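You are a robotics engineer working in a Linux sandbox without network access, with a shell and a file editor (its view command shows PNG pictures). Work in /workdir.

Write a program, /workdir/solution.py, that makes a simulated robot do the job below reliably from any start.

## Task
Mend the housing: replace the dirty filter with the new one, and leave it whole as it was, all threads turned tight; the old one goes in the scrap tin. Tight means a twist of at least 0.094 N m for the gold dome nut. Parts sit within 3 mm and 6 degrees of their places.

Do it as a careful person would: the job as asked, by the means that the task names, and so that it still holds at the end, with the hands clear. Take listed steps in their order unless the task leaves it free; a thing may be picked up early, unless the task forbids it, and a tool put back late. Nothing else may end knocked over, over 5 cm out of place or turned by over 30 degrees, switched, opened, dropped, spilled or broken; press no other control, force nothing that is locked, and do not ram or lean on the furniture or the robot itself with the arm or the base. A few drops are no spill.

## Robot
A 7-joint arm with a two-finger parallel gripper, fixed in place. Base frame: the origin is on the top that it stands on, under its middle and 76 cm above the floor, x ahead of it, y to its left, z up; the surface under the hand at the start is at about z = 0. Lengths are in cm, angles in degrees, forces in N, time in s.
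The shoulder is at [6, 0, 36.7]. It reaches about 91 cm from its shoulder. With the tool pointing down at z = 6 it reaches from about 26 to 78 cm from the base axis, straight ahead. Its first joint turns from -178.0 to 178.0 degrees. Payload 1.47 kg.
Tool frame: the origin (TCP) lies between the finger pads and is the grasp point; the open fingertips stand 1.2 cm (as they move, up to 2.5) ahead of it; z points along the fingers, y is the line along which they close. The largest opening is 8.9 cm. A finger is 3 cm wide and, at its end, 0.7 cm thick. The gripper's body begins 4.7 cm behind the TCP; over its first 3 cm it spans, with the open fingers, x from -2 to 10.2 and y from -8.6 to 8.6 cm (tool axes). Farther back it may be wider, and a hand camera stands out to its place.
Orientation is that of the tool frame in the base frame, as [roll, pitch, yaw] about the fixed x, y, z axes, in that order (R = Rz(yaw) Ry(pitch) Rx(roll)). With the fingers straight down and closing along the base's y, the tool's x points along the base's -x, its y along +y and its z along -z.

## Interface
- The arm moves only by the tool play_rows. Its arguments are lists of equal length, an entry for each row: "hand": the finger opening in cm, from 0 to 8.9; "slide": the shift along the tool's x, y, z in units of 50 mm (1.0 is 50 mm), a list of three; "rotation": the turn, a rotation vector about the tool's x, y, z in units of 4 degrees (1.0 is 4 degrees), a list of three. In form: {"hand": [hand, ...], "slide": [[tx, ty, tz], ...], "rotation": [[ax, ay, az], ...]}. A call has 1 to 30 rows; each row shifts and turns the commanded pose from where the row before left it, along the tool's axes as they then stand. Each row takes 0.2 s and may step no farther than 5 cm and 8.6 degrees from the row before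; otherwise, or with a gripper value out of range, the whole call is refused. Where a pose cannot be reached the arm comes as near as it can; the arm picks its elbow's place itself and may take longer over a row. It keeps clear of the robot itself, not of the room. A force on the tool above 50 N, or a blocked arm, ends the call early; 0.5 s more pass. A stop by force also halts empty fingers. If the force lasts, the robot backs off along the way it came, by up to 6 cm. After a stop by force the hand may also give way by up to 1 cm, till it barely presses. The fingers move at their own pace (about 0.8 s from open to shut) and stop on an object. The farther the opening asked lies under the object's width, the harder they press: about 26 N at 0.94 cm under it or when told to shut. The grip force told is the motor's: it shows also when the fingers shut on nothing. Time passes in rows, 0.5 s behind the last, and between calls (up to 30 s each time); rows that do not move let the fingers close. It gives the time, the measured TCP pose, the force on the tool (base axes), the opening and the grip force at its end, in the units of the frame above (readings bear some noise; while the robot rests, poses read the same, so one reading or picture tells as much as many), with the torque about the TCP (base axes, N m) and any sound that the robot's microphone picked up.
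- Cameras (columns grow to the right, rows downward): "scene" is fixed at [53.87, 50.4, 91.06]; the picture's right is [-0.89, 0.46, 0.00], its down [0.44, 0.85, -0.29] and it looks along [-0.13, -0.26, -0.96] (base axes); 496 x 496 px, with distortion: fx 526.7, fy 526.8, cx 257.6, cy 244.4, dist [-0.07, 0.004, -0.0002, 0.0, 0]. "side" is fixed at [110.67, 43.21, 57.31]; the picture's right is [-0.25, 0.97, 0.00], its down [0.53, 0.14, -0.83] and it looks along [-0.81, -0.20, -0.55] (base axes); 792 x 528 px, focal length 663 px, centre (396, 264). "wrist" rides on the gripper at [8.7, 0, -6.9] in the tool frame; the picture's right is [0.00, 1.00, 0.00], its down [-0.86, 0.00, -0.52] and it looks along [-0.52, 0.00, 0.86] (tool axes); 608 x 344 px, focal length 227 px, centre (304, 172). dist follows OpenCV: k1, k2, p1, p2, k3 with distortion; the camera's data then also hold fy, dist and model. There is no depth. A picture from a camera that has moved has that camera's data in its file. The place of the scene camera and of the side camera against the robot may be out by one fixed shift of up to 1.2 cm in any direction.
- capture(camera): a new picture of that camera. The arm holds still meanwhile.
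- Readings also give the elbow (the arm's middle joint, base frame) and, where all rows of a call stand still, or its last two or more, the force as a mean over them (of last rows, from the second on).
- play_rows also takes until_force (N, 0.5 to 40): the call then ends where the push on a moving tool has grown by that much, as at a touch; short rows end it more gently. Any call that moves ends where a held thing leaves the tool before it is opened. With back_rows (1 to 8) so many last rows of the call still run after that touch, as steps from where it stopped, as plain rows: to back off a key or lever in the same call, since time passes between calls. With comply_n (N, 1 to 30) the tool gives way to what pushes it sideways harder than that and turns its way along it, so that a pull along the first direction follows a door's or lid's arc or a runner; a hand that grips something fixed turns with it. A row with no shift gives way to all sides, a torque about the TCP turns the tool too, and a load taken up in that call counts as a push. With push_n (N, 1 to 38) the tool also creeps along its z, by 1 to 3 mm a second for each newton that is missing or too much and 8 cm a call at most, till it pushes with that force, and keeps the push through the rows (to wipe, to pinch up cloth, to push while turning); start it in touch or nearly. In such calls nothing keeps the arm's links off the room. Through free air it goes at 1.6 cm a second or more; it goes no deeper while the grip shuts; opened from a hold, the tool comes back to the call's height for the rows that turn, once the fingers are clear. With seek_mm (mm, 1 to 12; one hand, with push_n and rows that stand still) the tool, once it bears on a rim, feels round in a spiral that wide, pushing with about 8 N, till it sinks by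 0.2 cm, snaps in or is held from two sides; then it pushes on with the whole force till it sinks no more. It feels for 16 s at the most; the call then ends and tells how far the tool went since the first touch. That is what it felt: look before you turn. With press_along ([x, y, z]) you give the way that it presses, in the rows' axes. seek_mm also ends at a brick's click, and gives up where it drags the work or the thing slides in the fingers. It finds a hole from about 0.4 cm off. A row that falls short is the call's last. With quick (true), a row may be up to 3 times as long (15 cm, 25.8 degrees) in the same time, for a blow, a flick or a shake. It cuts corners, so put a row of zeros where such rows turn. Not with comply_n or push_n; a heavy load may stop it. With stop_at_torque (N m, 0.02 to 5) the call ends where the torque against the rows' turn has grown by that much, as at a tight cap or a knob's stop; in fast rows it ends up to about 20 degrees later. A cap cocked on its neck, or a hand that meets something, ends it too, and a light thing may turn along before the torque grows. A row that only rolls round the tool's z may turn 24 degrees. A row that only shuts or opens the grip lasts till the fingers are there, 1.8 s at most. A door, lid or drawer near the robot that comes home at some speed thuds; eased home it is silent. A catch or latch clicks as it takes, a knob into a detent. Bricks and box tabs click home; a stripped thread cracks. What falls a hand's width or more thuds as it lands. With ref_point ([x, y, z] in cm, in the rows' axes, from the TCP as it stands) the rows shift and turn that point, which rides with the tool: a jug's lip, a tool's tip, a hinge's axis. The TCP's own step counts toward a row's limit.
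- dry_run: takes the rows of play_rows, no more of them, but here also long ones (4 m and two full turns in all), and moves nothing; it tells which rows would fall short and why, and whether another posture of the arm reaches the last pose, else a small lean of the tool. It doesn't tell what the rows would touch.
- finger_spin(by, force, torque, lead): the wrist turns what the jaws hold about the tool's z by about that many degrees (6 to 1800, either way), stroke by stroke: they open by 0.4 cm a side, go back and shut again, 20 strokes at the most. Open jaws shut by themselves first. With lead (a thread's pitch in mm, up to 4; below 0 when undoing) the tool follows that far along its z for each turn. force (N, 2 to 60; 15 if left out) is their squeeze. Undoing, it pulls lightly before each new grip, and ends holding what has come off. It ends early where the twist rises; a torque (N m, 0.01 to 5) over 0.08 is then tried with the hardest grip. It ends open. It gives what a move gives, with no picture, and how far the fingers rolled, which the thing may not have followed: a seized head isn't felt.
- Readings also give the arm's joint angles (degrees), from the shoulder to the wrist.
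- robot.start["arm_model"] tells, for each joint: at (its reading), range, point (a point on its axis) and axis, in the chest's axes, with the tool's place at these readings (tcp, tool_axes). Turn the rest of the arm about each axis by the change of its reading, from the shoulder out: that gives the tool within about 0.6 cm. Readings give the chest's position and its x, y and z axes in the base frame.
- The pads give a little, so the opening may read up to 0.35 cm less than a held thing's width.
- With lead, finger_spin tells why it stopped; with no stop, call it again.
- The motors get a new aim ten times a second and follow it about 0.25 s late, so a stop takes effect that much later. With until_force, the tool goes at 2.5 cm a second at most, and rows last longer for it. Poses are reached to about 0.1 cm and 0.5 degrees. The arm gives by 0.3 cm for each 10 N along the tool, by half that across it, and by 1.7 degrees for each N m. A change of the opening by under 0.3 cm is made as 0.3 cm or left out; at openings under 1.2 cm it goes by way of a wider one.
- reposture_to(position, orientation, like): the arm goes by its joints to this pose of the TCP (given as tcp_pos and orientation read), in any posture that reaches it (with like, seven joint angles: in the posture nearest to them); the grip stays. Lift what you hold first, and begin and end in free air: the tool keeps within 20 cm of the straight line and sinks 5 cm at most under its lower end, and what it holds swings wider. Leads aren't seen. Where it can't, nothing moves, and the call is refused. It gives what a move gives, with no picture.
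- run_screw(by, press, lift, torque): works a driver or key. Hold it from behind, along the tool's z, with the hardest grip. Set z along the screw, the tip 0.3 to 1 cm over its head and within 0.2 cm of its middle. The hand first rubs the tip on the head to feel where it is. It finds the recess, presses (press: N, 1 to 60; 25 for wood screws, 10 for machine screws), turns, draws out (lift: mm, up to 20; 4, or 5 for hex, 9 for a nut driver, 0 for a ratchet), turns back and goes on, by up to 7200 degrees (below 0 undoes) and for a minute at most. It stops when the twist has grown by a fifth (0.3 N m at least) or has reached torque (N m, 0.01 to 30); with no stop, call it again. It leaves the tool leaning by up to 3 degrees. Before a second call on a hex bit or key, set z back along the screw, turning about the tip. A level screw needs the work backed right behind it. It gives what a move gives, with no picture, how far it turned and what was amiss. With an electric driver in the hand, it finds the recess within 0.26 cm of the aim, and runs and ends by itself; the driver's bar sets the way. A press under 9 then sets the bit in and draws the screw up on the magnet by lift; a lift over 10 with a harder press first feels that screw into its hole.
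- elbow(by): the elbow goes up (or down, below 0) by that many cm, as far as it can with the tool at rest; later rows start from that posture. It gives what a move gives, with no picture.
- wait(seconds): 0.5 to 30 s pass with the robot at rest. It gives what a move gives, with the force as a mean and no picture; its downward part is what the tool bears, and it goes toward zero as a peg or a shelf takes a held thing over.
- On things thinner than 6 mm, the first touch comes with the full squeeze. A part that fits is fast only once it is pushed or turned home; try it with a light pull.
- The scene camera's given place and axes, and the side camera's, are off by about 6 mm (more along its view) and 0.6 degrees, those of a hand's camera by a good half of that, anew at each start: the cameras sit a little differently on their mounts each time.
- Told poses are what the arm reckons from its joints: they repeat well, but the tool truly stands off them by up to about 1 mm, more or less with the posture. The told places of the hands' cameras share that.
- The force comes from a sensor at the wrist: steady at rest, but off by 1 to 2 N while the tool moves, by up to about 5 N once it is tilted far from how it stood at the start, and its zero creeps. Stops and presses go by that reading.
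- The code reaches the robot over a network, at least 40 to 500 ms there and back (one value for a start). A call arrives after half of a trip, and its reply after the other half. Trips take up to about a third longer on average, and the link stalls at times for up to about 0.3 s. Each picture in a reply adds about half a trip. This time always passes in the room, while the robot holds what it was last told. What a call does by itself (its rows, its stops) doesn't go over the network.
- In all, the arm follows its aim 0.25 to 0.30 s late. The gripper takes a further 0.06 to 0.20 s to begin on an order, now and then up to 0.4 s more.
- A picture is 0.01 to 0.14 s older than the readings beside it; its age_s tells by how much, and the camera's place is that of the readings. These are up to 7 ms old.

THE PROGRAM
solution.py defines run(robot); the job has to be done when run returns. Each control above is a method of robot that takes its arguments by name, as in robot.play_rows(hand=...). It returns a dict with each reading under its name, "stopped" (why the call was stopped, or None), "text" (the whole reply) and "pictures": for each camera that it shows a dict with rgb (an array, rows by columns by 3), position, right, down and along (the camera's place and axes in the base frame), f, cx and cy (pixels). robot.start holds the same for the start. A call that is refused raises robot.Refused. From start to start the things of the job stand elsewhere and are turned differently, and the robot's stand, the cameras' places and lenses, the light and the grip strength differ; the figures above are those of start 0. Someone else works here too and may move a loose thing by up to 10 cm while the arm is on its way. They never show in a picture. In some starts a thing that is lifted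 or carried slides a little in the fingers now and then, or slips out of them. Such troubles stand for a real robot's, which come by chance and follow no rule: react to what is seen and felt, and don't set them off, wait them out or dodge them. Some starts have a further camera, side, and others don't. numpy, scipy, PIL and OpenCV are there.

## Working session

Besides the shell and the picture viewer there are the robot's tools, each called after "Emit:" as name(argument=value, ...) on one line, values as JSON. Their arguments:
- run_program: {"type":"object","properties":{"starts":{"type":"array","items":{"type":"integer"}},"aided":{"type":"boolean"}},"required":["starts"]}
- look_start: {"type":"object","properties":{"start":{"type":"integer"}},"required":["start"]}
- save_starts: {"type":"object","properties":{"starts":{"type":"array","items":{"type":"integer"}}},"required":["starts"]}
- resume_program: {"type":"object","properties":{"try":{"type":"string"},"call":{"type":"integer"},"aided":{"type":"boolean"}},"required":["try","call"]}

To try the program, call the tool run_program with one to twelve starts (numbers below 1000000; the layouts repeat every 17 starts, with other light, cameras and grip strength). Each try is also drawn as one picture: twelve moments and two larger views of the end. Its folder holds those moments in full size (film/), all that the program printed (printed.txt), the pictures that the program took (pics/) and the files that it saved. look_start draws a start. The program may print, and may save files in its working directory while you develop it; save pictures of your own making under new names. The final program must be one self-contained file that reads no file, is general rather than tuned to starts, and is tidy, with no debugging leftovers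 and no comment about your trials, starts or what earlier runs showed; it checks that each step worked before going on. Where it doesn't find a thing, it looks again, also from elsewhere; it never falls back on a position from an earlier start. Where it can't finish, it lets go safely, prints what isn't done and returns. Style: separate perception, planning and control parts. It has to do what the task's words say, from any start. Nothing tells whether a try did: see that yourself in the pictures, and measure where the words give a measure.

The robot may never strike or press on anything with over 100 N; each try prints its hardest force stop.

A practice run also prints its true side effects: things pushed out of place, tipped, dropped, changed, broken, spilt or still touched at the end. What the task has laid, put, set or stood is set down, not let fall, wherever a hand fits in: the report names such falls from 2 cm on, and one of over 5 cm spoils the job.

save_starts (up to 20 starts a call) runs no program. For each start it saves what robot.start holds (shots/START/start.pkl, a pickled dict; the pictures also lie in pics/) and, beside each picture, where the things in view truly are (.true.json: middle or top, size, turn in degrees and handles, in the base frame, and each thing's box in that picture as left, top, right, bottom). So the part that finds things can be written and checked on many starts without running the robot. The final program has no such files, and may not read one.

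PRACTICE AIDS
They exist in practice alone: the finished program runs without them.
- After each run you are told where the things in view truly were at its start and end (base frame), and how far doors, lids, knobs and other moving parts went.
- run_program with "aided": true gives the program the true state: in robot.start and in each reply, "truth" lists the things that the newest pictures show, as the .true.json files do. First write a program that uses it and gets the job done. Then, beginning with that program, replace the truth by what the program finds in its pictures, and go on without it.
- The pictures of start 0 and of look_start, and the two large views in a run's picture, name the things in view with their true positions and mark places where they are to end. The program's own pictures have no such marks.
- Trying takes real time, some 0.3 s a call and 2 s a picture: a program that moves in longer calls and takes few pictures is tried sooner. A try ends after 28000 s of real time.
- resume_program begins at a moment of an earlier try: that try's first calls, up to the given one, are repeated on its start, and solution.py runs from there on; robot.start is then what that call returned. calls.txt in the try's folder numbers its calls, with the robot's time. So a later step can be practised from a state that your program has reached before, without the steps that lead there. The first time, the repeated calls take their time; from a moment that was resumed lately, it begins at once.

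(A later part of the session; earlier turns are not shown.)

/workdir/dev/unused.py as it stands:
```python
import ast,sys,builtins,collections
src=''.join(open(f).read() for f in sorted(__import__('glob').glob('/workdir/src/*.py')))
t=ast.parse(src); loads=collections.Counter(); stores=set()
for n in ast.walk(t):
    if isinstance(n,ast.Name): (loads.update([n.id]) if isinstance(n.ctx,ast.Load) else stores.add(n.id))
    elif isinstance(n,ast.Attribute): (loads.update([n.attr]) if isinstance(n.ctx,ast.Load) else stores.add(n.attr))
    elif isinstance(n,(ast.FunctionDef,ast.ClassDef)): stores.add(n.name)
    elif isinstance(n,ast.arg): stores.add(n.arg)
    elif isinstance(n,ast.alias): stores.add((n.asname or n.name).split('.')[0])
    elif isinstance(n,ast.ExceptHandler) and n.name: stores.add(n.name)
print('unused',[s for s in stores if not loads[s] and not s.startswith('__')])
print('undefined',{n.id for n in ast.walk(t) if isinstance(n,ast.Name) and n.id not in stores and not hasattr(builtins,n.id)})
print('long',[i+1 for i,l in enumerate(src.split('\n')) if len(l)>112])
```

Emit:
run_program(starts=[727974,318581,860423,433435,919925,803238,971539,858320,760435,624521,66310,970252])

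```text
start 727974: the program ran to its end; ended at 855 s after 458 calls; force stops 0; side effects: none; picture: runs/045_start727974/film.png
truly, at the start (base frame, cm): new filter middle [28.4, 26.1, 3.2], turned -165.0 degrees; filter housing cap middle [41.2, 19.0, 6.6], turned 180.0 degrees; gold dome nut middle [44.8, 19.0, 8.2], turned 180.0 degrees; gold dome nut middle [37.6, 19.0, 8.2], turned 180.0 degrees; scrap top [64.3, 24.0, 1.6], turned 180.0 degrees; filter parts board middle [44.0, 20.0, 0.7], turned 180.0 degrees; engine side cover middle [47.4, 19.0, 4.9], turned 180.0 degrees; filter leaflet middle [44.0, -4.0, 13.3], turned 180.0 degrees
truly, at the end (base frame, cm): new filter middle [41.0, 19.1, 5.0], turned 146.0 degrees; filter housing cap middle [41.0, 19.1, 6.6], turned 179.0 degrees; gold dome nut middle [44.6, 19.1, 8.2], turned -146.0 degrees; gold dome nut middle [37.4, 19.1, 8.2], turned 39.0 degrees; dirty filter middle [64.1, 24.0, 3.6], turned 180.0 degrees; scrap top [64.3, 24.0, 1.6], turned 180.0 degrees; engine side cover middle [47.3, 19.1, 4.9], turned 180.0 degrees; filter parts board middle [44.0, 20.0, 0.7], turned 180.0 degrees; filter leaflet middle [44.0, -4.0, 13.3], turned 180.0 degrees; scrap tin middle [64.3, 24.0, 2.7], turned 180.0 degrees
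The nut is tightened with 0.188 N m.
The nut is tightened with 0.175 N m.
Done: the new filter is in, the nuts are tight and the dirty filter is in the tin.

start 318581: the program ran to its end; ended at 886 s after 464 calls; force stops 0; side effects: none; picture: runs/045_start318581/film.png
truly, at the start (base frame, cm): new filter middle [28.2, 21.6, 3.2], turned -158.0 degrees; filter housing cap middle [41.2, 19.0, 6.6], turned 180.0 degrees; gold dome nut middle [44.8, 19.0, 8.2], turned 180.0 degrees; gold dome nut middle [37.6, 19.0, 8.2], turned 180.0 degrees; scrap top [64.3, 24.0, 1.6], turned 180.0 degrees; filter leaflet middle [44.0, -4.0, 13.3], turned 180.0 degrees; engine side cover middle [47.4, 19.0, 4.9], turned 180.0 degrees; filter parts board middle [44.0, 20.0, 0.7], turned 180.0 degrees; scrap tin middle [64.3, 24.0, 2.7], turned 180.0 degrees; main bearing ring middle [47.6, -28.2, 12.6], turned to 0.0 degrees (shut 0.0, open 360.0)
truly, at the end (base frame, cm): new filter middle [41.4, 18.7, 5.0], turned 157.0 degrees; filter housing cap middle [41.4, 18.7, 6.6], turned -179.0 degrees; gold dome nut middle [45.1, 18.8, 8.2], turned 27.0 degrees; gold dome nut middle [37.9, 18.7, 8.2], turned 39.0 degrees; dirty filter middle [64.1, 23.9, 3.6], turned 174.0 degrees; scrap top [64.5, 24.0, 1.6], turned 180.0 degrees; engine side cover middle [47.7, 18.8, 4.9], turned -179.0 degrees; filter parts board middle [44.2, 20.0, 0.7], turned 180.0 degrees; filter leaflet middle [44.0, -4.0, 13.3], turned 180.0 degrees; scrap tin middle [64.5, 24.0, 2.7], turned 180.0 degrees
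truly, parts that move: main bearing ring turns from 0 (shut) to 360 (open) degrees: 0 at the start, 0 to 0 on the way, 0 at the end
The nut is tightened with 0.183 N m.
The nut is tightened with 0.182 N m.
Done: the new filter is in, the nuts are tight and the dirty filter is in the tin.

start 860423: the program ran to its end; ended at 832 s after 472 calls; force stops 0; side effects: none; picture: runs/045_start860423/film.png
truly, at the start (base frame, cm): new filter middle [30.3, 24.8, 3.2], turned -52.0 degrees; filter housing cap middle [41.2, 19.0, 6.6], turned 180.0 degrees; gold dome nut middle [44.8, 19.0, 8.2], turned 180.0 degrees; gold dome nut middle [37.6, 19.0, 8.2], turned 180.0 degrees; scrap top [64.3, 24.0, 1.6], turned 180.0 degrees; filter parts board middle [44.0, 20.0, 0.7], turned 180.0 degrees; engine side cover middle [47.4, 19.0, 4.9], turned 180.0 degrees; filter leaflet middle [44.7, -3.4, 13.3], turned 179.0 degrees; scrap tin middle [64.3, 24.0, 2.7], turned 180.0 degrees
truly, at the end (base frame, cm): new filter middle [40.7, 19.1, 5.0], turned -92.0 degrees; filter housing cap middle [40.7, 19.1, 6.6], turned 179.0 degrees; gold dome nut middle [44.2, 19.1, 8.2], turned 34.0 degrees; gold dome nut middle [37.0, 19.1, 8.2], turned 18.0 degrees; dirty filter middle [64.0, 24.2, 3.6], turned 180.0 degrees; scrap top [64.4, 24.0, 1.6], turned 180.0 degrees; engine side cover middle [46.9, 19.0, 4.9], turned 180.0 degrees; filter parts board middle [44.0, 20.0, 0.7], turned 180.0 degrees; filter leaflet middle [44.7, -3.4, 13.3], turned 179.0 degrees; scrap tin middle [64.4, 24.0, 2.7], turned 180.0 degrees
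truly, parts that move: main bearing ring turns from 0 (shut) to 360 (open) degrees: 0 at the start, 0 to 0 on the way, 0 at the end
The nut is tightened with 0.177 N m.
The nut is tightened with 0.173 N m.
Done: the new filter is in, the nuts are tight and the dirty filter is in the tin.

start 433435: the program ran to its end; ended at 838 s after 477 calls; force stops 0; side effects: none; picture: runs/045_start433435/film.png
truly, at the start (base frame, cm): new filter middle [24.6, 17.7, 3.2], turned 47.0 degrees; filter housing cap middle [41.2, 19.0, 6.6], turned 180.0 degrees; gold dome nut middle [44.8, 19.0, 8.2], turned 180.0 degrees; gold dome nut middle [37.6, 19.0, 8.2], turned 180.0 degrees; scrap top [64.3, 24.0, 1.6], turned 180.0 degrees; filter parts board middle [44.0, 20.0, 0.7], turned 180.0 degrees; engine side cover middle [47.4, 19.0, 4.9], turned 180.0 degrees; filter leaflet middle [44.0, -4.0, 13.3], turned 180.0 degrees
truly, at the end (base frame, cm): new filter middle [40.9, 18.8, 5.0], turned 7.0 degrees; filter housing cap middle [40.9, 18.8, 6.6], turned -180.0 degrees; gold dome nut middle [44.5, 18.9, 8.2], turned 32.0 degrees; gold dome nut middle [37.3, 18.8, 8.2], turned 39.0 degrees; dirty filter middle [64.1, 24.1, 3.6], turned 180.0 degrees; scrap top [64.3, 24.0, 1.6], turned 180.0 degrees; engine side cover middle [47.1, 18.9, 4.9], turned -180.0 degrees; filter parts board middle [44.0, 20.0, 0.7], turned 180.0 degrees; filter leaflet middle [44.0, -4.0, 13.3], turned 180.0 degrees; scrap tin middle [64.3, 24.0, 2.7], turned 180.0 degrees
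Beginning again, as the cap is not where it was.
The nut is tightened with 0.190 N m.
The nut is tightened with 0.202 N m.
Done: the new filter is in, the nuts are tight and the dirty filter is in the tin.

start 919925: the program ran to its end; ended at 842 s after 481 calls; force stops 0; side effects: none; picture: runs/045_start919925/film.png
truly, at the start (base frame, cm): new filter middle [33.0, 25.4, 3.2], turned -91.0 degrees; filter housing cap middle [41.2, 19.0, 6.6], turned 180.0 degrees; gold dome nut middle [44.8, 19.0, 8.2], turned 180.0 degrees; gold dome nut middle [37.6, 19.0, 8.2], turned 180.0 degrees; scrap top [64.3, 24.0, 1.6], turned 180.0 degrees; filter leaflet middle [44.0, -4.0, 13.3], turned 180.0 degrees; main bearing ring middle [47.6, -28.2, 12.6], turned to 0.0 degrees (shut 0.0, open 360.0); crankshaft middle [47.6, -28.2, 12.3], turned 180.0 degrees; connecting rod middle [43.9, -29.1, 9.1], turned to 0.0 degrees (shut 0.0, open 360.0); engine side cover middle [47.4, 19.0, 4.9], turned 180.0 degrees; flywheel rotor middle [47.6, -28.2, 2.6], turned 180.0 degrees; cylinder head middle [64.3, -26.7, 4.6], turned 177.0 degrees; filter parts board middle [44.0, 20.0, 0.7], turned 180.0 degrees
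truly, at the end (base frame, cm): new filter middle [41.3, 18.8, 5.0], turned -127.0 degrees; filter housing cap middle [41.3, 18.8, 6.6], turned -179.0 degrees; gold dome nut middle [45.0, 18.8, 8.2], turned 122.0 degrees; gold dome nut middle [37.8, 18.7, 8.2], turned -19.0 degrees; dirty filter middle [63.9, 24.1, 3.6], turned 175.0 degrees; scrap top [64.5, 24.0, 1.6], turned 180.0 degrees; engine side cover middle [47.6, 18.8, 4.9], turned -179.0 degrees; filter parts board middle [44.2, 20.0, 0.7], turned 180.0 degrees; filter leaflet middle [44.0, -4.0, 13.3], turned 180.0 degrees; scrap tin middle [64.5, 24.0, 2.7], turned 180.0 degrees
truly, parts that move: main bearing ring turns from 0 (shut) to 360 (open) degrees: 0 at the start, 0 to 0 on the way, 0 at the end; connecting rod turns from 0 (shut) to 360 (open) degrees: 0 at the start, 0 to 0 on the way, 0 at the end
The nut is tightened with 0.155 N m.
The nut is tightened with 0.165 N m.
Done: the new filter is in, the nuts are tight and the dirty filter is in the tin.

start 803238: the program ran to its end; ended at 852 s after 471 calls; force stops 0; side effects: none; picture: runs/045_start803238/film.png
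truly, at the start (base frame, cm): new filter middle [31.2, 11.2, 3.2], turned 100.0 degrees; filter housing cap middle [41.2, 19.0, 6.6], turned 180.0 degrees; gold dome nut middle [44.8, 19.0, 8.2], turned 180.0 degrees; gold dome nut middle [37.6, 19.0, 8.2], turned 180.0 degrees; scrap top [64.3, 24.0, 1.6], turned 180.0 degrees; engine side cover middle [47.4, 19.0, 4.9], turned 180.0 degrees; filter parts board middle [44.0, 20.0, 0.7], turned 180.0 degrees; scrap tin middle [64.3, 24.0, 2.7], turned 180.0 degrees; filter leaflet middle [44.0, -4.0, 13.3], turned 180.0 degrees
truly, at the end (base frame, cm): new filter middle [41.1, 19.0, 5.0], turned 75.0 degrees; filter housing cap middle [41.2, 19.1, 6.6], turned 179.0 degrees; gold dome nut middle [44.7, 19.0, 8.2], turned 35.0 degrees; gold dome nut middle [37.5, 19.0, 8.2], turned 40.0 degrees; dirty filter middle [64.0, 24.0, 3.6], turned 180.0 degrees; scrap top [64.4, 24.0, 1.6], turned 180.0 degrees; engine side cover middle [47.4, 19.0, 4.9], turned 180.0 degrees; filter parts board middle [44.1, 20.0, 0.7], turned 180.0 degrees; filter leaflet middle [44.0, -4.0, 13.3], turned 180.0 degrees; scrap tin middle [64.4, 24.0, 2.7], turned 180.0 degrees
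The nut is tightened with 0.148 N m.
The nut is tightened with 0.137 N m.
Done: the new filter is in, the nuts are tight and the dirty filter is in the tin.

start 971539: the program ran to its end; ended at 875 s after 479 calls; force stops 0; side effects: none; picture: runs/045_start971539/film.png
truly, at the start (base frame, cm): new filter middle [24.2, 18.9, 3.2], turned -135.0 degrees; filter housing cap middle [41.2, 19.0, 6.6], turned 180.0 degrees; gold dome nut middle [44.8, 19.0, 8.2], turned 180.0 degrees; gold dome nut middle [37.6, 19.0, 8.2], turned 180.0 degrees; scrap top [64.3, 24.0, 1.6], turned 180.0 degrees; filter leaflet middle [44.0, -4.0, 13.3], turned 180.0 degrees; engine side cover middle [47.4, 19.0, 4.9], turned 180.0 degrees; filter parts board middle [44.0, 20.0, 0.7], turned 180.0 degrees; scrap tin middle [64.3, 24.0, 2.7], turned 180.0 degrees; crankshaft middle [47.6, -28.2, 12.3], turned 180.0 degrees; connecting rod middle [43.9, -29.1, 9.1], turned to 0.0 degrees (shut 0.0, open 360.0)
truly, at the end (base frame, cm): new filter middle [41.1, 18.7, 5.0], turned 173.0 degrees; filter housing cap middle [41.1, 18.7, 6.6], turned -178.0 degrees; gold dome nut middle [44.7, 18.8, 8.2], turned 36.0 degrees; gold dome nut middle [37.5, 18.6, 8.2], turned 39.0 degrees; dirty filter middle [63.9, 23.9, 3.6], turned -180.0 degrees; scrap top [64.4, 23.9, 1.6], turned 180.0 degrees; engine side cover middle [47.3, 18.8, 4.9], turned -179.0 degrees; filter parts board middle [44.1, 20.0, 0.7], turned 180.0 degrees; filter leaflet middle [44.0, -4.0, 13.3], turned 180.0 degrees; scrap tin middle [64.4, 23.9, 2.7], turned 180.0 degrees
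truly, parts that move: connecting rod turns from 0 (shut) to 360 (open) degrees: 0 at the start, 0 to 0 on the way, 0 at the end
The nut is tightened with 0.172 N m.
The nut is tightened with 0.172 N m.
Done: the new filter is in, the nuts are tight and the dirty filter is in the tin.

start 858320: the program ran to its end; ended at 859 s after 477 calls; force stops 0; side effects: none; picture: runs/045_start858320/film.png
truly, at the start (base frame, cm): new filter middle [32.4, 10.4, 3.2], turned -13.0 degrees; filter housing cap middle [41.2, 19.0, 6.6], turned 180.0 degrees; gold dome nut middle [44.8, 19.0, 8.2], turned 180.0 degrees; gold dome nut middle [37.6, 19.0, 8.2], turned 180.0 degrees; scrap top [64.3, 24.0, 1.6], turned 180.0 degrees; filter leaflet middle [40.6, -3.7, 13.3], turned 179.0 degrees; engine side cover middle [47.4, 19.0, 4.9], turned 180.0 degrees; filter parts board middle [44.0, 20.0, 0.7], turned 180.0 degrees; scrap tin middle [64.3, 24.0, 2.7], turned 180.0 degrees
truly, at the end (base frame, cm): new filter middle [40.9, 18.8, 5.0], turned -34.0 degrees; filter housing cap middle [40.9, 18.8, 6.6], turned -179.0 degrees; gold dome nut middle [44.5, 18.8, 8.2], turned 34.0 degrees; gold dome nut middle [37.3, 18.7, 8.2], turned 18.0 degrees; dirty filter middle [64.0, 24.2, 3.6], turned -180.0 degrees; scrap top [64.3, 24.0, 1.6], turned 180.0 degrees; engine side cover middle [47.2, 18.9, 4.9], turned -179.0 degrees; filter parts board middle [44.0, 20.0, 0.7], turned 180.0 degrees; filter leaflet middle [40.6, -3.7, 13.3], turned 179.0 degrees; scrap tin middle [64.3, 24.0, 2.7], turned 180.0 degrees
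The nut is tightened with 0.173 N m.
The nut is tightened with 0.170 N m.
Done: the new filter is in, the nuts are tight and the dirty filter is in the tin.

start 760435: the program ran to its end; ended at 821 s after 462 calls; force stops 0; side effects: none; picture: runs/045_start760435/film.png
truly, at the start (base frame, cm): new filter middle [24.6, 20.3, 3.2], turned 134.0 degrees; filter housing cap middle [41.2, 19.0, 6.6], turned 180.0 degrees; gold dome nut middle [44.8, 19.0, 8.2], turned -180.0 degrees; gold dome nut middle [37.6, 19.0, 8.2], turned -180.0 degrees; scrap top [64.3, 24.0, 1.6], turned 180.0 degrees; engine side cover middle [47.4, 19.0, 4.9], turned -180.0 degrees; filter parts board middle [44.0, 20.0, 0.7], turned 180.0 degrees; scrap tin middle [64.3, 24.0, 2.7], turned 180.0 degrees; filter leaflet middle [44.0, -4.0, 13.3], turned -180.0 degrees
truly, at the end (base frame, cm): new filter middle [41.4, 19.1, 5.0], turned 79.0 degrees; filter housing cap middle [41.5, 19.1, 6.6], turned 179.0 degrees; gold dome nut middle [45.0, 19.1, 8.2], turned 34.0 degrees; gold dome nut middle [37.8, 19.2, 8.2], turned 36.0 degrees; dirty filter middle [64.0, 24.3, 3.6], turned 179.0 degrees; scrap top [64.5, 24.0, 1.6], turned 180.0 degrees; engine side cover middle [47.6, 19.1, 4.9], turned 180.0 degrees; filter parts board middle [44.2, 20.0, 0.7], turned 180.0 degrees; filter leaflet middle [44.0, -4.0, 13.3], turned -180.0 degrees; scrap tin middle [64.5, 24.0, 2.7], turned 180.0 degrees
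truly, parts that move: main bearing ring turns from 0 (shut) to 360 (open) degrees: 0 at the start, 0 to 0 on the way, 0 at the end
The nut is tightened with 0.180 N m.
The nut is tightened with 0.180 N m.
Done: the new filter is in, the nuts are tight and the dirty filter is in the tin.

start 624521: the program ran to its end; ended at 812 s after 472 calls; force stops 0; side effects: none; picture: runs/045_start624521/film.png
truly, at the start (base frame, cm): new filter middle [27.5, 16.1, 3.2], turned 118.0 degrees; filter housing cap middle [41.2, 19.0, 6.6], turned 180.0 degrees; gold dome nut middle [44.8, 19.0, 8.2], turned 180.0 degrees; gold dome nut middle [37.6, 19.0, 8.2], turned 180.0 degrees; scrap top [64.3, 24.0, 1.6], turned 180.0 degrees; filter parts board middle [44.0, 20.0, 0.7], turned 180.0 degrees; engine side cover middle [47.4, 19.0, 4.9], turned 180.0 degrees
truly, at the end (base frame, cm): new filter middle [41.2, 19.4, 5.0], turned 72.0 degrees; filter housing cap middle [41.2, 19.4, 6.6], turned 179.0 degrees; gold dome nut middle [44.8, 19.3, 8.2], turned -23.0 degrees; gold dome nut middle [37.6, 19.4, 8.2], turned 40.0 degrees; dirty filter middle [64.0, 24.1, 3.6], turned 180.0 degrees; scrap top [64.5, 24.0, 1.6], turned 180.0 degrees; engine side cover middle [47.4, 19.2, 4.9], turned 179.0 degrees; filter parts board middle [44.2, 20.0, 0.7], turned 180.0 degrees; filter leaflet middle [43.3, -3.7, 13.3], turned -179.0 degrees; scrap tin middle [64.5, 24.0, 2.7], turned 180.0 degrees
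The nut is tightened with 0.187 N m.
The nut is tightened with 0.172 N m.
Done: the new filter is in, the nuts are tight and the dirty filter is in the tin.

start 66310: the program ran to its end; ended at 850 s after 475 calls; force stops 0; side effects: none; picture: runs/045_start66310/film.png
truly, at the start (base frame, cm): new filter middle [34.6, 9.6, 3.2], turned -133.0 degrees; filter housing cap middle [46.2, 4.0, 6.6], turned 180.0 degrees; gold dome nut middle [49.8, 4.0, 8.2], turned 180.0 degrees; gold dome nut middle [42.6, 4.0, 8.2], turned 180.0 degrees; scrap top [69.3, 9.0, 1.6], turned 180.0 degrees; engine side cover middle [52.4, 4.0, 4.9], turned 180.0 degrees; filter parts board middle [49.0, 5.0, 0.7], turned 180.0 degrees; scrap tin middle [69.3, 9.0, 2.7], turned 180.0 degrees
truly, at the end (base frame, cm): new filter middle [46.5, 3.9, 5.0], turned -158.0 degrees; filter housing cap middle [46.5, 4.0, 6.6], turned -179.0 degrees; gold dome nut middle [50.0, 3.9, 8.2], turned 13.0 degrees; gold dome nut middle [42.8, 3.9, 8.2], turned 73.0 degrees; dirty filter middle [68.8, 7.3, 3.6], turned 169.0 degrees; scrap top [69.4, 9.0, 1.6], turned 180.0 degrees; engine side cover middle [52.7, 4.0, 4.9], turned -180.0 degrees; filter parts board middle [49.1, 5.0, 0.7], turned 180.0 degrees; filter leaflet middle [46.7, -18.8, 13.3], turned 179.0 degrees; scrap tin middle [69.4, 9.0, 2.7], turned 180.0 degrees
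truly, parts that move: lower bearing ring turns from 0 (shut) to 360 (open) degrees: 0 at the start, 0 to 0 on the way, 0 at the end; main bearing ring turns from 0 (shut) to 360 (open) degrees: 0 at the start, 0 to 0 on the way, 0 at the end; connecting rod turns from 0 (shut) to 360 (open) degrees: 0 at the start, 0 to 0 on the way, 0 at the end
Beginning again, as the dirty filter slipped out of the fingers.
The nut is tightened with 0.182 N m.
The nut is tightened with 0.173 N m.
Done: the new filter is in, the nuts are tight and the dirty filter is in the tin.

start 970252: the program ran to its end; ended at 995 s after 454 calls; force stops 0; side effects: none; picture: runs/045_start970252/film.png
truly, at the start (base frame, cm): new filter middle [29.3, 24.4, 3.2], turned 106.0 degrees; filter housing cap middle [41.2, 19.0, 6.6], turned 180.0 degrees; gold dome nut middle [44.8, 19.0, 8.2], turned 180.0 degrees; gold dome nut middle [37.6, 19.0, 8.2], turned 180.0 degrees; scrap top [64.3, 24.0, 1.6], turned 180.0 degrees; filter parts board middle [44.0, 20.0, 0.7], turned 180.0 degrees; engine side cover middle [47.4, 19.0, 4.9], turned 180.0 degrees
truly, at the end (base frame, cm): new filter middle [41.0, 18.8, 5.0], turned 57.0 degrees; filter housing cap middle [41.0, 18.8, 6.6], turned -179.0 degrees; gold dome nut middle [44.7, 18.8, 8.2], turned 156.0 degrees; gold dome nut middle [37.5, 18.7, 8.2], turned 40.0 degrees; dirty filter middle [63.9, 24.0, 3.6], turned -180.0 degrees; scrap top [64.4, 24.0, 1.6], turned 180.0 degrees; engine side cover middle [47.3, 18.9, 4.9], turned -179.0 degrees; filter parts board middle [44.1, 20.0, 0.7], turned 180.0 degrees; filter leaflet middle [46.0, -3.2, 13.3], turned -180.0 degrees; scrap tin middle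 [64.4, 24.0, 2.7], turned 180.0 degrees
truly, parts that move: main bearing ring turns from 0 (shut) to 360 (open) degrees: 0 at the start, 0 to 0 on the way, 0 at the end
The nut is tightened with 0.137 N m.
The nut is tightened with 0.170 N m.
Done: the new filter is in, the nuts are tight and the dirty filter is in the tin.
```

Emit:
run_program(starts=[552767,898514,311471,757042,91782,208743,160124,448207,556583,308707,458206,639801])

```text
start 552767: the program ran to its end; ended at 974 s after 474 calls; force stops 0; side effects: none; picture: runs/046_start552767/film.png
truly, at the start (base frame, cm): new filter middle [35.0, 31.8, 3.2], turned 7.0 degrees; filter housing cap middle [51.2, 29.0, 6.6], turned 180.0 degrees; gold dome nut middle [54.8, 29.0, 8.2], turned 180.0 degrees; gold dome nut middle [47.6, 29.0, 8.2], turned 180.0 degrees; scrap top [74.3, 34.0, 1.6], turned 180.0 degrees; filter leaflet middle [52.8, 6.8, 13.3], turned 179.0 degrees; main bearing ring middle [57.6, -18.2, 12.6], turned to 0.0 degrees (shut 0.0, open 360.0); connecting rod middle [53.9, -19.1, 9.1], turned to 0.0 degrees (shut 0.0, open 360.0); crankshaft middle [57.6, -18.2, 12.3], turned 180.0 degrees; engine side cover middle [57.4, 29.0, 4.9], turned 180.0 degrees; flywheel rotor middle [57.6, -18.2, 2.6], turned 180.0 degrees; filter parts board middle [54.0, 30.0, 0.7], turned 180.0 degrees
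truly, at the end (base frame, cm): new filter middle [50.8, 28.8, 5.0], turned -53.0 degrees; filter housing cap middle [50.8, 28.8, 6.6], turned -180.0 degrees; gold dome nut middle [54.4, 28.9, 8.2], turned 37.0 degrees; gold dome nut middle [47.2, 28.8, 8.2], turned 161.0 degrees; dirty filter middle [72.7, 33.5, 3.6], turned -176.0 degrees; scrap top [74.4, 34.1, 1.6], turned -180.0 degrees; engine side cover middle [57.0, 28.9, 4.9], turned -179.0 degrees; filter parts board middle [54.1, 30.0, 0.7], turned 180.0 degrees; filter leaflet middle [52.8, 6.8, 13.3], turned 179.0 degrees; scrap tin middle [74.4, 34.1, 2.7], turned -180.0 degrees
truly, parts that move: main bearing ring turns from 0 (shut) to 360 (open) degrees: 0 at the start, 0 to 0 on the way, 0 at the end; connecting rod turns from 0 (shut) to 360 (open) degrees: 0 at the start, 0 to 0 on the way, 0 at the end
The nut is tightened with 0.170 N m.
The nut is tightened with 0.177 N m.
Done: the new filter is in, the nuts are tight and the dirty filter is in the tin.

start 898514: the program ran to its end; ended at 967 s after 467 calls; force stops 0; side effects: none; picture: runs/046_start898514/film.png
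truly, at the start (base frame, cm): new filter middle [30.3, 12.0, 3.2], turned -94.0 degrees; filter housing cap middle [41.2, 19.0, 6.6], turned 180.0 degrees; gold dome nut middle [44.8, 19.0, 8.2], turned 180.0 degrees; gold dome nut middle [37.6, 19.0, 8.2], turned 180.0 degrees; scrap top [64.3, 24.0, 1.6], turned 180.0 degrees; engine side cover middle [47.4, 19.0, 4.9], turned 180.0 degrees; filter parts board middle [44.0, 20.0, 0.7], turned 180.0 degrees
truly, at the end (base frame, cm): new filter middle [41.0, 18.8, 5.0], turned -121.0 degrees; filter housing cap middle [41.0, 18.8, 6.6], turned -180.0 degrees; gold dome nut middle [44.6, 18.8, 8.2], turned 36.0 degrees; gold dome nut middle [37.4, 18.8, 8.2], turned 42.0 degrees; dirty filter middle [64.0, 24.1, 3.6], turned -180.0 degrees; scrap top [64.3, 24.0, 1.6], turned 180.0 degrees; engine side cover middle [47.3, 18.9, 4.9], turned -179.0 degrees; filter parts board middle [44.0, 20.0, 0.7], turned 180.0 degrees; filter leaflet middle [44.2, -3.6, 13.3], turned -179.0 degrees; scrap tin middle [64.3, 24.0, 2.7], turned 180.0 degrees
The nut is tightened with 0.165 N m.
The nut is tightened with 0.148 N m.
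Done: the new filter is in, the nuts are tight and the dirty filter is in the tin.

start 311471: the program ran to its end; ended at 972 s after 484 calls; force stops 0; side effects: none; picture: runs/046_start311471/film.png
truly, at the start (base frame, cm): new filter middle [32.1, 13.4, 3.2], turned -35.0 degrees; filter housing cap middle [41.2, 19.0, 6.6], turned 180.0 degrees; gold dome nut middle [44.8, 19.0, 8.2], turned 180.0 degrees; gold dome nut middle [37.6, 19.0, 8.2], turned 180.0 degrees; scrap top [64.3, 24.0, 1.6], turned 180.0 degrees; engine side cover middle [47.4, 19.0, 4.9], turned 180.0 degrees; filter parts board middle [44.0, 20.0, 0.7], turned 180.0 degrees; scrap tin middle [64.3, 24.0, 2.7], turned 180.0 degrees; filter leaflet middle [39.5, -3.5, 13.3], turned -179.0 degrees
truly, at the end (base frame, cm): new filter middle [41.1, 19.0, 5.0], turned -61.0 degrees; filter housing cap middle [41.0, 19.0, 6.6], turned 179.0 degrees; gold dome nut middle [44.7, 19.0, 8.2], turned -25.0 degrees; gold dome nut middle [37.5, 19.0, 8.2], turned 9.0 degrees; dirty filter middle [64.0, 24.0, 3.6], turned 180.0 degrees; scrap top [64.4, 24.0, 1.6], turned 180.0 degrees; engine side cover middle [47.3, 19.0, 4.9], turned 180.0 degrees; filter parts board middle [44.1, 20.0, 0.7], turned 180.0 degrees; filter leaflet middle [39.5, -3.5, 13.3], turned -179.0 degrees; scrap tin middle [64.4, 24.0, 2.7], turned 180.0 degrees
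The nut is tightened with 0.143 N m.
The nut is tightened with 0.157 N m.
Done: the new filter is in, the nuts are tight and the dirty filter is in the tin.

start 757042: the program ran to its end; ended at 946 s after 486 calls; force stops 0; side effects: none; picture: runs/046_start757042/film.png
truly, at the start (base frame, cm): new filter middle [29.6, 17.2, 3.2], turned 37.0 degrees; filter housing cap middle [41.2, 19.0, 6.6], turned 180.0 degrees; gold dome nut middle [44.8, 19.0, 8.2], turned 180.0 degrees; gold dome nut middle [37.6, 19.0, 8.2], turned 180.0 degrees; scrap top [64.3, 24.0, 1.6], turned 180.0 degrees; engine side cover middle [47.4, 19.0, 4.9], turned 180.0 degrees; filter parts board middle [44.0, 20.0, 0.7], turned 180.0 degrees; scrap tin middle [64.3, 24.0, 2.7], turned 180.0 degrees; filter leaflet middle [45.1, -3.4, 13.3], turned 179.0 degrees
truly, at the end (base frame, cm): new filter middle [41.2, 18.5, 5.0], turned 3.0 degrees; filter housing cap middle [41.3, 18.6, 6.6], turned -178.0 degrees; gold dome nut middle [44.8, 18.6, 8.2], turned 155.0 degrees; gold dome nut middle [37.6, 18.5, 8.2], turned 99.0 degrees; dirty filter middle [64.0, 23.9, 3.6], turned -179.0 degrees; scrap top [64.4, 24.0, 1.6], turned 180.0 degrees; engine side cover middle [47.4, 18.7, 4.9], turned -179.0 degrees; filter parts board middle [44.1, 20.0, 0.7], turned 180.0 degrees; filter leaflet middle [45.1, -3.4, 13.3], turned 179.0 degrees; scrap tin middle [64.4, 24.0, 2.7], turned 180.0 degrees
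Beginning again, as the nut has shifted in the fingers.
The nut is tightened with 0.180 N m.
The nut is tightened with 0.187 N m.
Done: the new filter is in, the nuts are tight and the dirty filter is in the tin.

start 91782: the program ran to its end; ended at 825 s after 464 calls; force stops 0; side effects: none; picture: runs/046_start91782/film.png
truly, at the start (base frame, cm): new filter middle [27.9, 22.5, 3.2], turned 45.0 degrees; filter housing cap middle [41.2, 19.0, 6.6], turned 180.0 degrees; gold dome nut middle [44.8, 19.0, 8.2], turned 180.0 degrees; gold dome nut middle [37.6, 19.0, 8.2], turned 180.0 degrees; scrap top [64.3, 24.0, 1.6], turned 180.0 degrees
truly, at the end (base frame, cm): new filter middle [40.8, 18.9, 5.0], turned -7.0 degrees; filter housing cap middle [40.8, 18.9, 6.6], turned -180.0 degrees; gold dome nut middle [44.4, 18.9, 8.2], turned 33.0 degrees; gold dome nut middle [37.2, 18.9, 8.2], turned 39.0 degrees; dirty filter middle [64.0, 24.1, 3.6], turned 180.0 degrees; scrap top [64.3, 24.0, 1.6], turned 180.0 degrees; engine side cover middle [47.1, 18.9, 4.9], turned -180.0 degrees; filter parts board middle [44.0, 20.0, 0.7], turned 180.0 degrees; filter leaflet middle [44.0, -4.0, 13.3], turned 180.0 degrees; scrap tin middle [64.3, 24.0, 2.7], turned 180.0 degrees
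truly, parts that move: lower bearing ring turns from 0 (shut) to 360 (open) degrees: 0 at the start, 0 to 0 on the way, 0 at the end; connecting rod turns from 0 (shut) to 360 (open) degrees: 0 at the start, 0 to 0 on the way, 0 at the end
The nut is tightened with 0.175 N m.
The nut is tightened with 0.187 N m.
Done: the new filter is in, the nuts are tight and the dirty filter is in the tin.

start 208743: the program ran to its end; ended at 823 s after 480 calls; force stops 0; side effects: none; picture: runs/046_start208743/film.png
truly, at the start (base frame, cm): new filter middle [28.4, 26.1, 3.2], turned -165.0 degrees; filter housing cap middle [41.2, 19.0, 6.6], turned 180.0 degrees; gold dome nut middle [44.8, 19.0, 8.2], turned 180.0 degrees; gold dome nut middle [37.6, 19.0, 8.2], turned 180.0 degrees; scrap top [64.3, 24.0, 1.6], turned 180.0 degrees; filter leaflet middle [44.0, -4.0, 13.3], turned 180.0 degrees; engine side cover middle [47.4, 19.0, 4.9], turned 180.0 degrees; filter parts board middle [44.0, 20.0, 0.7], turned 180.0 degrees; main bearing ring middle [47.6, -28.2, 12.6], turned to 0.0 degrees (shut 0.0, open 360.0); scrap tin middle [64.3, 24.0, 2.7], turned 180.0 degrees; crankshaft middle [47.6, -28.2, 12.3], turned 180.0 degrees; flywheel rotor middle [47.6, -28.2, 2.6], turned 180.0 degrees
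truly, at the end (base frame, cm): new filter middle [41.0, 19.1, 5.0], turned 142.0 degrees; filter housing cap middle [41.0, 19.1, 6.6], turned 179.0 degrees; gold dome nut middle [44.6, 19.1, 8.2], turned 153.0 degrees; gold dome nut middle [37.4, 19.1, 8.2], turned 39.0 degrees; dirty filter middle [63.9, 24.2, 3.6], turned 180.0 degrees; scrap top [64.4, 24.0, 1.6], turned 180.0 degrees; engine side cover middle [47.2, 19.1, 4.9], turned 179.0 degrees; filter parts board middle [44.1, 20.0, 0.7], turned 180.0 degrees; filter leaflet middle [44.0, -4.0, 13.3], turned 180.0 degrees; scrap tin middle [64.4, 24.0, 2.7], turned 180.0 degrees
truly, parts that move: main bearing ring turns from 0 (shut) to 360 (open) degrees: 0 at the start, 0 to 0 on the way, 0 at the end
The nut is tightened with 0.172 N m.
Beginning again, as the nut has shifted in the fingers.
The nut is tightened with 0.182 N m.
Done: the new filter is in, the nuts are tight and the dirty filter is in the tin.

start 160124: the program ran to its end; ended at 987 s after 534 calls; force stops 0; side effects: none; picture: runs/046_start160124/film.png
truly, at the start (base frame, cm): new filter middle [28.2, 21.6, 3.2], turned -158.0 degrees; filter housing cap middle [41.2, 19.0, 6.6], turned 180.0 degrees; gold dome nut middle [44.8, 19.0, 8.2], turned 180.0 degrees; gold dome nut middle [37.6, 19.0, 8.2], turned 180.0 degrees; scrap top [64.3, 24.0, 1.6], turned 180.0 degrees; engine side cover middle [47.4, 19.0, 4.9], turned 180.0 degrees; filter parts board middle [44.0, 20.0, 0.7], turned 180.0 degrees; scrap tin middle [64.3, 24.0, 2.7], turned 180.0 degrees
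truly, at the end (base frame, cm): new filter middle [41.4, 18.3, 5.0], turned 161.0 degrees; filter housing cap middle [41.5, 18.3, 6.6], turned -177.0 degrees; gold dome nut middle [45.1, 18.5, 8.2], turned 36.0 degrees; gold dome nut middle [37.9, 18.1, 8.2], turned 40.0 degrees; dirty filter middle [64.0, 23.9, 3.6], turned -179.0 degrees; scrap top [64.5, 24.0, 1.6], turned 180.0 degrees; engine side cover middle [47.7, 18.6, 4.9], turned -177.0 degrees; filter parts board middle [44.2, 20.0, 0.7], turned 180.0 degrees; filter leaflet middle [44.0, -4.0, 13.3], turned 180.0 degrees; scrap tin middle [64.5, 24.0, 2.7], turned 180.0 degrees
The nut is tightened with 0.162 N m.
Beginning again, as the nut does not catch the thread.
The nut is tightened with 0.173 N m.
Done: the new filter is in, the nuts are tight and the dirty filter is in the tin.

start 448207: the program ran to its end; ended at 902 s after 458 calls; force stops 0; side effects: none; picture: runs/046_start448207/film.png
truly, at the start (base frame, cm): new filter middle [30.3, 24.8, 3.2], turned -52.0 degrees; filter housing cap middle [41.2, 19.0, 6.6], turned 180.0 degrees; gold dome nut middle [44.8, 19.0, 8.2], turned 180.0 degrees; gold dome nut middle [37.6, 19.0, 8.2], turned 180.0 degrees; scrap top [64.3, 24.0, 1.6], turned 180.0 degrees; filter leaflet middle [44.7, -3.4, 13.3], turned 179.0 degrees; engine side cover middle [47.4, 19.0, 4.9], turned 180.0 degrees; filter parts board middle [44.0, 20.0, 0.7], turned 180.0 degrees; scrap tin middle [64.3, 24.0, 2.7], turned 180.0 degrees; main bearing ring middle [47.6, -28.2, 12.6], turned to 0.0 degrees (shut 0.0, open 360.0); crankshaft middle [47.6, -28.2, 12.3], turned 180.0 degrees
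truly, at the end (base frame, cm): new filter middle [40.9, 18.4, 5.0], turned -96.0 degrees; filter housing cap middle [40.9, 18.5, 6.6], turned -178.0 degrees; gold dome nut middle [44.4, 18.6, 8.2], turned 157.0 degrees; gold dome nut middle [37.2, 18.4, 8.2], turned 160.0 degrees; dirty filter middle [63.9, 24.0, 3.6], turned -180.0 degrees; scrap top [64.4, 24.0, 1.6], turned 180.0 degrees; engine side cover middle [47.1, 18.7, 4.9], turned -178.0 degrees; filter parts board middle [44.1, 20.0, 0.7], turned 180.0 degrees; filter leaflet middle [44.7, -3.4, 13.3], turned 179.0 degrees; scrap tin middle [64.4, 24.0, 2.7], turned 180.0 degrees
truly, parts that move: main bearing ring turns from 0 (shut) to 360 (open) degrees: 0 at the start, 0 to 0 on the way, 0 at the end
The nut is tightened with 0.187 N m.
The nut is tightened with 0.177 N m.
Done: the new filter is in, the nuts are tight and the dirty filter is in the tin.

start 556583: the program ran to its end; ended at 1300 s after 621 calls; force stops 0; side effects: none; picture: runs/046_start556583/film.png
truly, at the start (base frame, cm): new filter middle [24.6, 17.7, 3.2], turned 47.0 degrees; filter housing cap middle [41.2, 19.0, 6.6], turned 180.0 degrees; gold dome nut middle [44.8, 19.0, 8.2], turned 180.0 degrees; gold dome nut middle [37.6, 19.0, 8.2], turned 180.0 degrees; scrap top [64.3, 24.0, 1.6], turned 180.0 degrees; filter parts board middle [44.0, 20.0, 0.7], turned 180.0 degrees; engine side cover middle [47.4, 19.0, 4.9], turned 180.0 degrees; scrap tin middle [64.3, 24.0, 2.7], turned 180.0 degrees; filter leaflet middle [44.0, -4.0, 13.3], turned 180.0 degrees
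truly, at the end (base frame, cm): new filter middle [41.1, 19.4, 5.0], turned -11.0 degrees; filter housing cap middle [41.1, 19.3, 6.6], turned 178.0 degrees; gold dome nut middle [44.7, 19.3, 8.2], turned 32.0 degrees; gold dome nut middle [37.5, 19.4, 8.2], turned 40.0 degrees; dirty filter middle [64.0, 24.3, 3.6], turned 180.0 degrees; scrap top [64.5, 24.0, 1.6], turned 180.0 degrees; engine side cover middle [47.3, 19.2, 4.9], turned 179.0 degrees; filter parts board middle [44.2, 20.1, 0.7], turned 180.0 degrees; filter leaflet middle [44.0, -4.0, 13.3], turned 180.0 degrees; scrap tin middle [64.5, 24.0, 2.7], turned 180.0 degrees
truly, parts that move: lower bearing ring turns from 0 (shut) to 360 (open) degrees: 0 at the start, 0 to 0 on the way, 0 at the end
Beginning again, as the new filter slipped out of the fingers.
Beginning again, as the new filter is not where it was.
Beginning again, as the cap slipped out of the fingers.
The nut is tightened with 0.172 N m.
The nut is tightened with 0.173 N m.
Done: the new filter is in, the nuts are tight and the dirty filter is in the tin.

start 308707: the program ran to its end; ended at 1056 s after 581 calls; force stops 0; side effects: none; picture: runs/046_start308707/film.png
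truly, at the start (base frame, cm): new filter middle [33.0, 25.4, 3.2], turned -91.0 degrees; filter housing cap middle [41.2, 19.0, 6.6], turned 180.0 degrees; gold dome nut middle [44.8, 19.0, 8.2], turned 180.0 degrees; gold dome nut middle [37.6, 19.0, 8.2], turned 180.0 degrees; scrap top [64.3, 24.0, 1.6], turned 180.0 degrees; filter leaflet middle [44.0, -4.0, 13.3], turned 180.0 degrees; main bearing ring middle [47.6, -28.2, 12.6], turned to 0.0 degrees (shut 0.0, open 360.0); crankshaft middle [47.6, -28.2, 12.3], turned 180.0 degrees; engine side cover middle [47.4, 19.0, 4.9], turned 180.0 degrees; connecting rod middle [43.9, -29.1, 9.1], turned to 0.0 degrees (shut 0.0, open 360.0); filter parts board middle [44.0, 20.0, 0.7], turned 180.0 degrees; flywheel rotor middle [47.6, -28.2, 2.6], turned 180.0 degrees; cylinder head middle [64.3, -26.7, 4.6], turned 177.0 degrees; scrap tin middle [64.3, 24.0, 2.7], turned 180.0 degrees
truly, at the end (base frame, cm): new filter middle [41.0, 18.6, 5.0], turned -136.0 degrees; filter housing cap middle [41.0, 18.6, 6.6], turned -179.0 degrees; gold dome nut middle [44.6, 18.7, 8.2], turned 156.0 degrees; gold dome nut middle [37.5, 18.6, 8.2], turned 37.0 degrees; dirty filter middle [63.9, 23.8, 3.6], turned -179.0 degrees; scrap top [64.4, 24.0, 1.6], turned 180.0 degrees; engine side cover middle [47.3, 18.8, 4.9], turned -179.0 degrees; filter parts board middle [44.1, 20.0, 0.7], turned 180.0 degrees; filter leaflet middle [44.0, -4.0, 13.3], turned 180.0 degrees; scrap tin middle [64.4, 24.0, 2.7], turned 180.0 degrees
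truly, parts that move: main bearing ring turns from 0 (shut) to 360 (open) degrees: 0 at the start, 0 to 0 on the way, 0 at the end; connecting rod turns from 0 (shut) to 360 (open) degrees: 0 at the start, 0 to 0 on the way, 0 at the end
Beginning again, as the cap is not where it was.
Beginning again, as the cap slipped out of the fingers.
The nut is tightened with 0.145 N m.
Beginning again, as the nut slipped out of the fingers.
The nut is tightened with 0.168 N m.
Done: the new filter is in, the nuts are tight and the dirty filter is in the tin.

start 458206: the program ran to its end; ended at 1053 s after 494 calls; force stops 0; side effects: none; picture: runs/046_start458206/film.png
truly, at the start (base frame, cm): new filter middle [31.2, 11.2, 3.2], turned 100.0 degrees; filter housing cap middle [41.2, 19.0, 6.6], turned 180.0 degrees; gold dome nut middle [44.8, 19.0, 8.2], turned 180.0 degrees; gold dome nut middle [37.6, 19.0, 8.2], turned 180.0 degrees; scrap top [64.3, 24.0, 1.6], turned 180.0 degrees; filter leaflet middle [44.0, -4.0, 13.3], turned 180.0 degrees; engine side cover middle [47.4, 19.0, 4.9], turned 180.0 degrees; filter parts board middle [44.0, 20.0, 0.7], turned 180.0 degrees; scrap tin middle [64.3, 24.0, 2.7], turned 180.0 degrees; main bearing ring middle [47.6, -28.2, 12.6], turned to 0.0 degrees (shut 0.0, open 360.0)
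truly, at the end (base frame, cm): new filter middle [41.1, 19.2, 5.0], turned 77.0 degrees; filter housing cap middle [41.1, 19.2, 6.6], turned 179.0 degrees; gold dome nut middle [44.7, 19.1, 8.2], turned 156.0 degrees; gold dome nut middle [37.5, 19.2, 8.2], turned 39.0 degrees; dirty filter middle [64.0, 24.0, 3.6], turned 180.0 degrees; scrap top [64.3, 24.0, 1.6], turned 180.0 degrees; engine side cover middle [47.3, 19.1, 4.9], turned 180.0 degrees; filter parts board middle [44.0, 20.0, 0.7], turned 180.0 degrees; filter leaflet middle [44.0, -4.0, 13.3], turned 180.0 degrees; scrap tin middle [64.3, 24.0, 2.7], turned 180.0 degrees
truly, parts that move: main bearing ring turns from 0 (shut) to 360 (open) degrees: 0 at the start, 0 to 0 on the way, 0 at the end; connecting rod turns from 0 (shut) to 360 (open) degrees: 0 at the start, 0 to 0 on the way, 0 at the end; lower bearing ring turns from 0 (shut) to 360 (open) degrees: 0 at the start, 0 to 0 on the way, 0 at the end
The nut is tightened with 0.185 N m.
Beginning again, as the nut has shifted in the fingers.
The nut is tightened with 0.178 N m.
Done: the new filter is in, the nuts are tight and the dirty filter is in the tin.

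start 639801: the program ran to its end; ended at 897 s after 485 calls; force stops 0; side effects: none; picture: runs/046_start639801/film.png
truly, at the start (base frame, cm): new filter middle [24.2, 18.9, 3.2], turned -135.0 degrees; filter housing cap middle [41.2, 19.0, 6.6], turned 180.0 degrees; gold dome nut middle [44.8, 19.0, 8.2], turned 180.0 degrees; gold dome nut middle [37.6, 19.0, 8.2], turned 180.0 degrees; scrap top [64.3, 24.0, 1.6], turned 180.0 degrees; filter leaflet middle [44.0, -4.0, 13.3], turned 180.0 degrees; main bearing ring middle [47.6, -28.2, 12.6], turned to 0.0 degrees (shut 0.0, open 360.0); crankshaft middle [47.6, -28.2, 12.3], turned 180.0 degrees; connecting rod middle [43.9, -29.1, 9.1], turned to 0.0 degrees (shut 0.0, open 360.0); lower bearing ring middle [47.6, -28.2, 5.6], turned to 0.0 degrees (shut 0.0, open 360.0); engine side cover middle [47.4, 19.0, 4.9], turned 180.0 degrees; flywheel rotor middle [47.6, -28.2, 2.6], turned 180.0 degrees; filter parts board middle [44.0, 20.0, 0.7], turned 180.0 degrees; cylinder head middle [64.3, -26.7, 4.6], turned 177.0 degrees; scrap tin middle [64.3, 24.0, 2.7], turned 180.0 degrees; clutch bolt middle [41.4, -38.1, 4.4], turned -170.0 degrees
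truly, at the end (base frame, cm): new filter middle [41.3, 18.9, 5.0], turned -175.0 degrees; filter housing cap middle [41.3, 19.0, 6.6], turned -180.0 degrees; gold dome nut middle [45.0, 19.0, 8.2], turned 33.0 degrees; gold dome nut middle [37.8, 19.0, 8.2], turned 9.0 degrees; dirty filter middle [64.0, 23.9, 3.6], turned 180.0 degrees; scrap top [64.5, 24.0, 1.6], turned 180.0 degrees; engine side cover middle [47.6, 19.0, 4.9], turned -180.0 degrees; filter parts board middle [44.2, 20.0, 0.7], turned 180.0 degrees; filter leaflet middle [44.0, -4.0, 13.3], turned 180.0 degrees; scrap tin middle [64.5, 24.0, 2.7], turned 180.0 degrees
truly, parts that move: main bearing ring turns from 0 (shut) to 360 (open) degrees: 0 at the start, 0 to 0 on the way, 0 at the end; connecting rod turns from 0 (shut) to 360 (open) degrees: 0 at the start, 0 to 0 on the way, 0 at the end; lower bearing ring turns from 0 (shut) to 360 (open) degrees: 0 at the start, 0 to 0 on the way, 0 at the end
The nut is tightened with 0.172 N m.
The nut is tightened with 0.173 N m.
Done: the new filter is in, the nuts are tight and the dirty filter is in the tin.
```

View /workdir/runs/046_start556583/film.png

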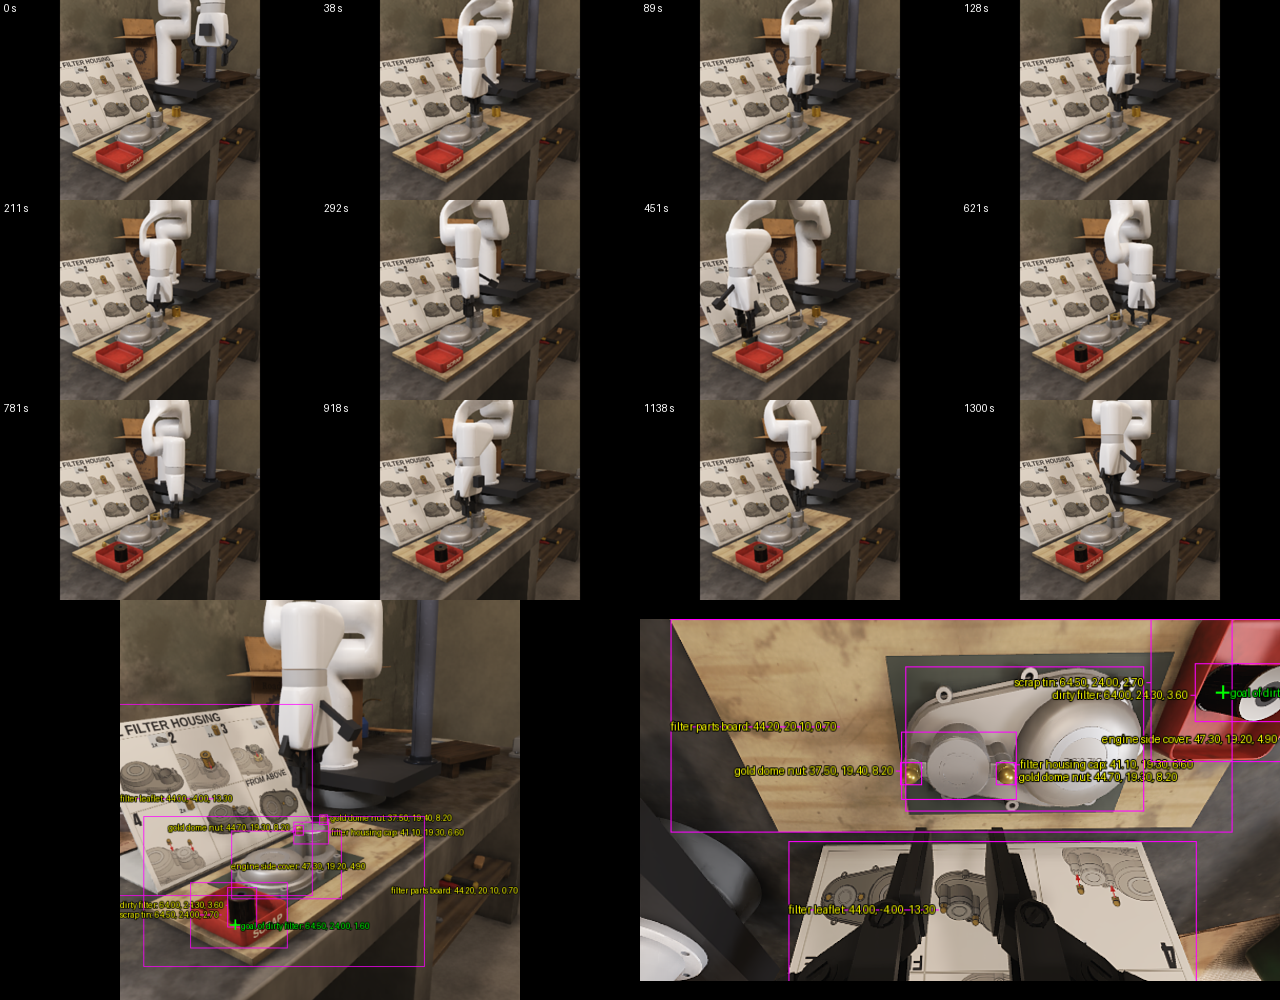

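```bash
cd /workdir && md5sum solution.py runs/046_start556583/solution.py runs/045_start727974/solution.py; grep -nEi "truth|pickle|open\(|trial|debug|TODO|earlier run|layout" solution.py; grep -c "print(" solution.py; python3 dev/unused.py; cat runs/04[56]_*/printed.txt | grep -o "0\.[0-9]* N m" | sort | sed -n '1p;$p'; cat runs/04[56]_*/printed.txt | grep -v tightened | sort | uniq -c; grep -l slipped runs/04[56]_*/printed.txt | wc -l
```

```text
24ae1fdb055471b76d9befc63b9107e8  solution.py
24ae1fdb055471b76d9befc63b9107e8  runs/046_start556583/solution.py
24ae1fdb055471b76d9befc63b9107e8  runs/045_start727974/solution.py
4
unused ['_']
undefined set()
long []
0.137 N m
0.202 N m
      2 Beginning again, as the cap is not where it was.
      2 Beginning again, as the cap slipped out of the fingers.
      1 Beginning again, as the dirty filter slipped out of the fingers.
      1 Beginning again, as the new filter is not where it was.
      1 Beginning again, as the new filter slipped out of the fingers.
      1 Beginning again, as the nut does not catch the thread.
      3 Beginning again, as the nut has shifted in the fingers.
      1 Beginning again, as the nut slipped out of the fingers.
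     24 Done: the new filter is in, the nuts are tight and the dirty filter is in the tin.
3
```

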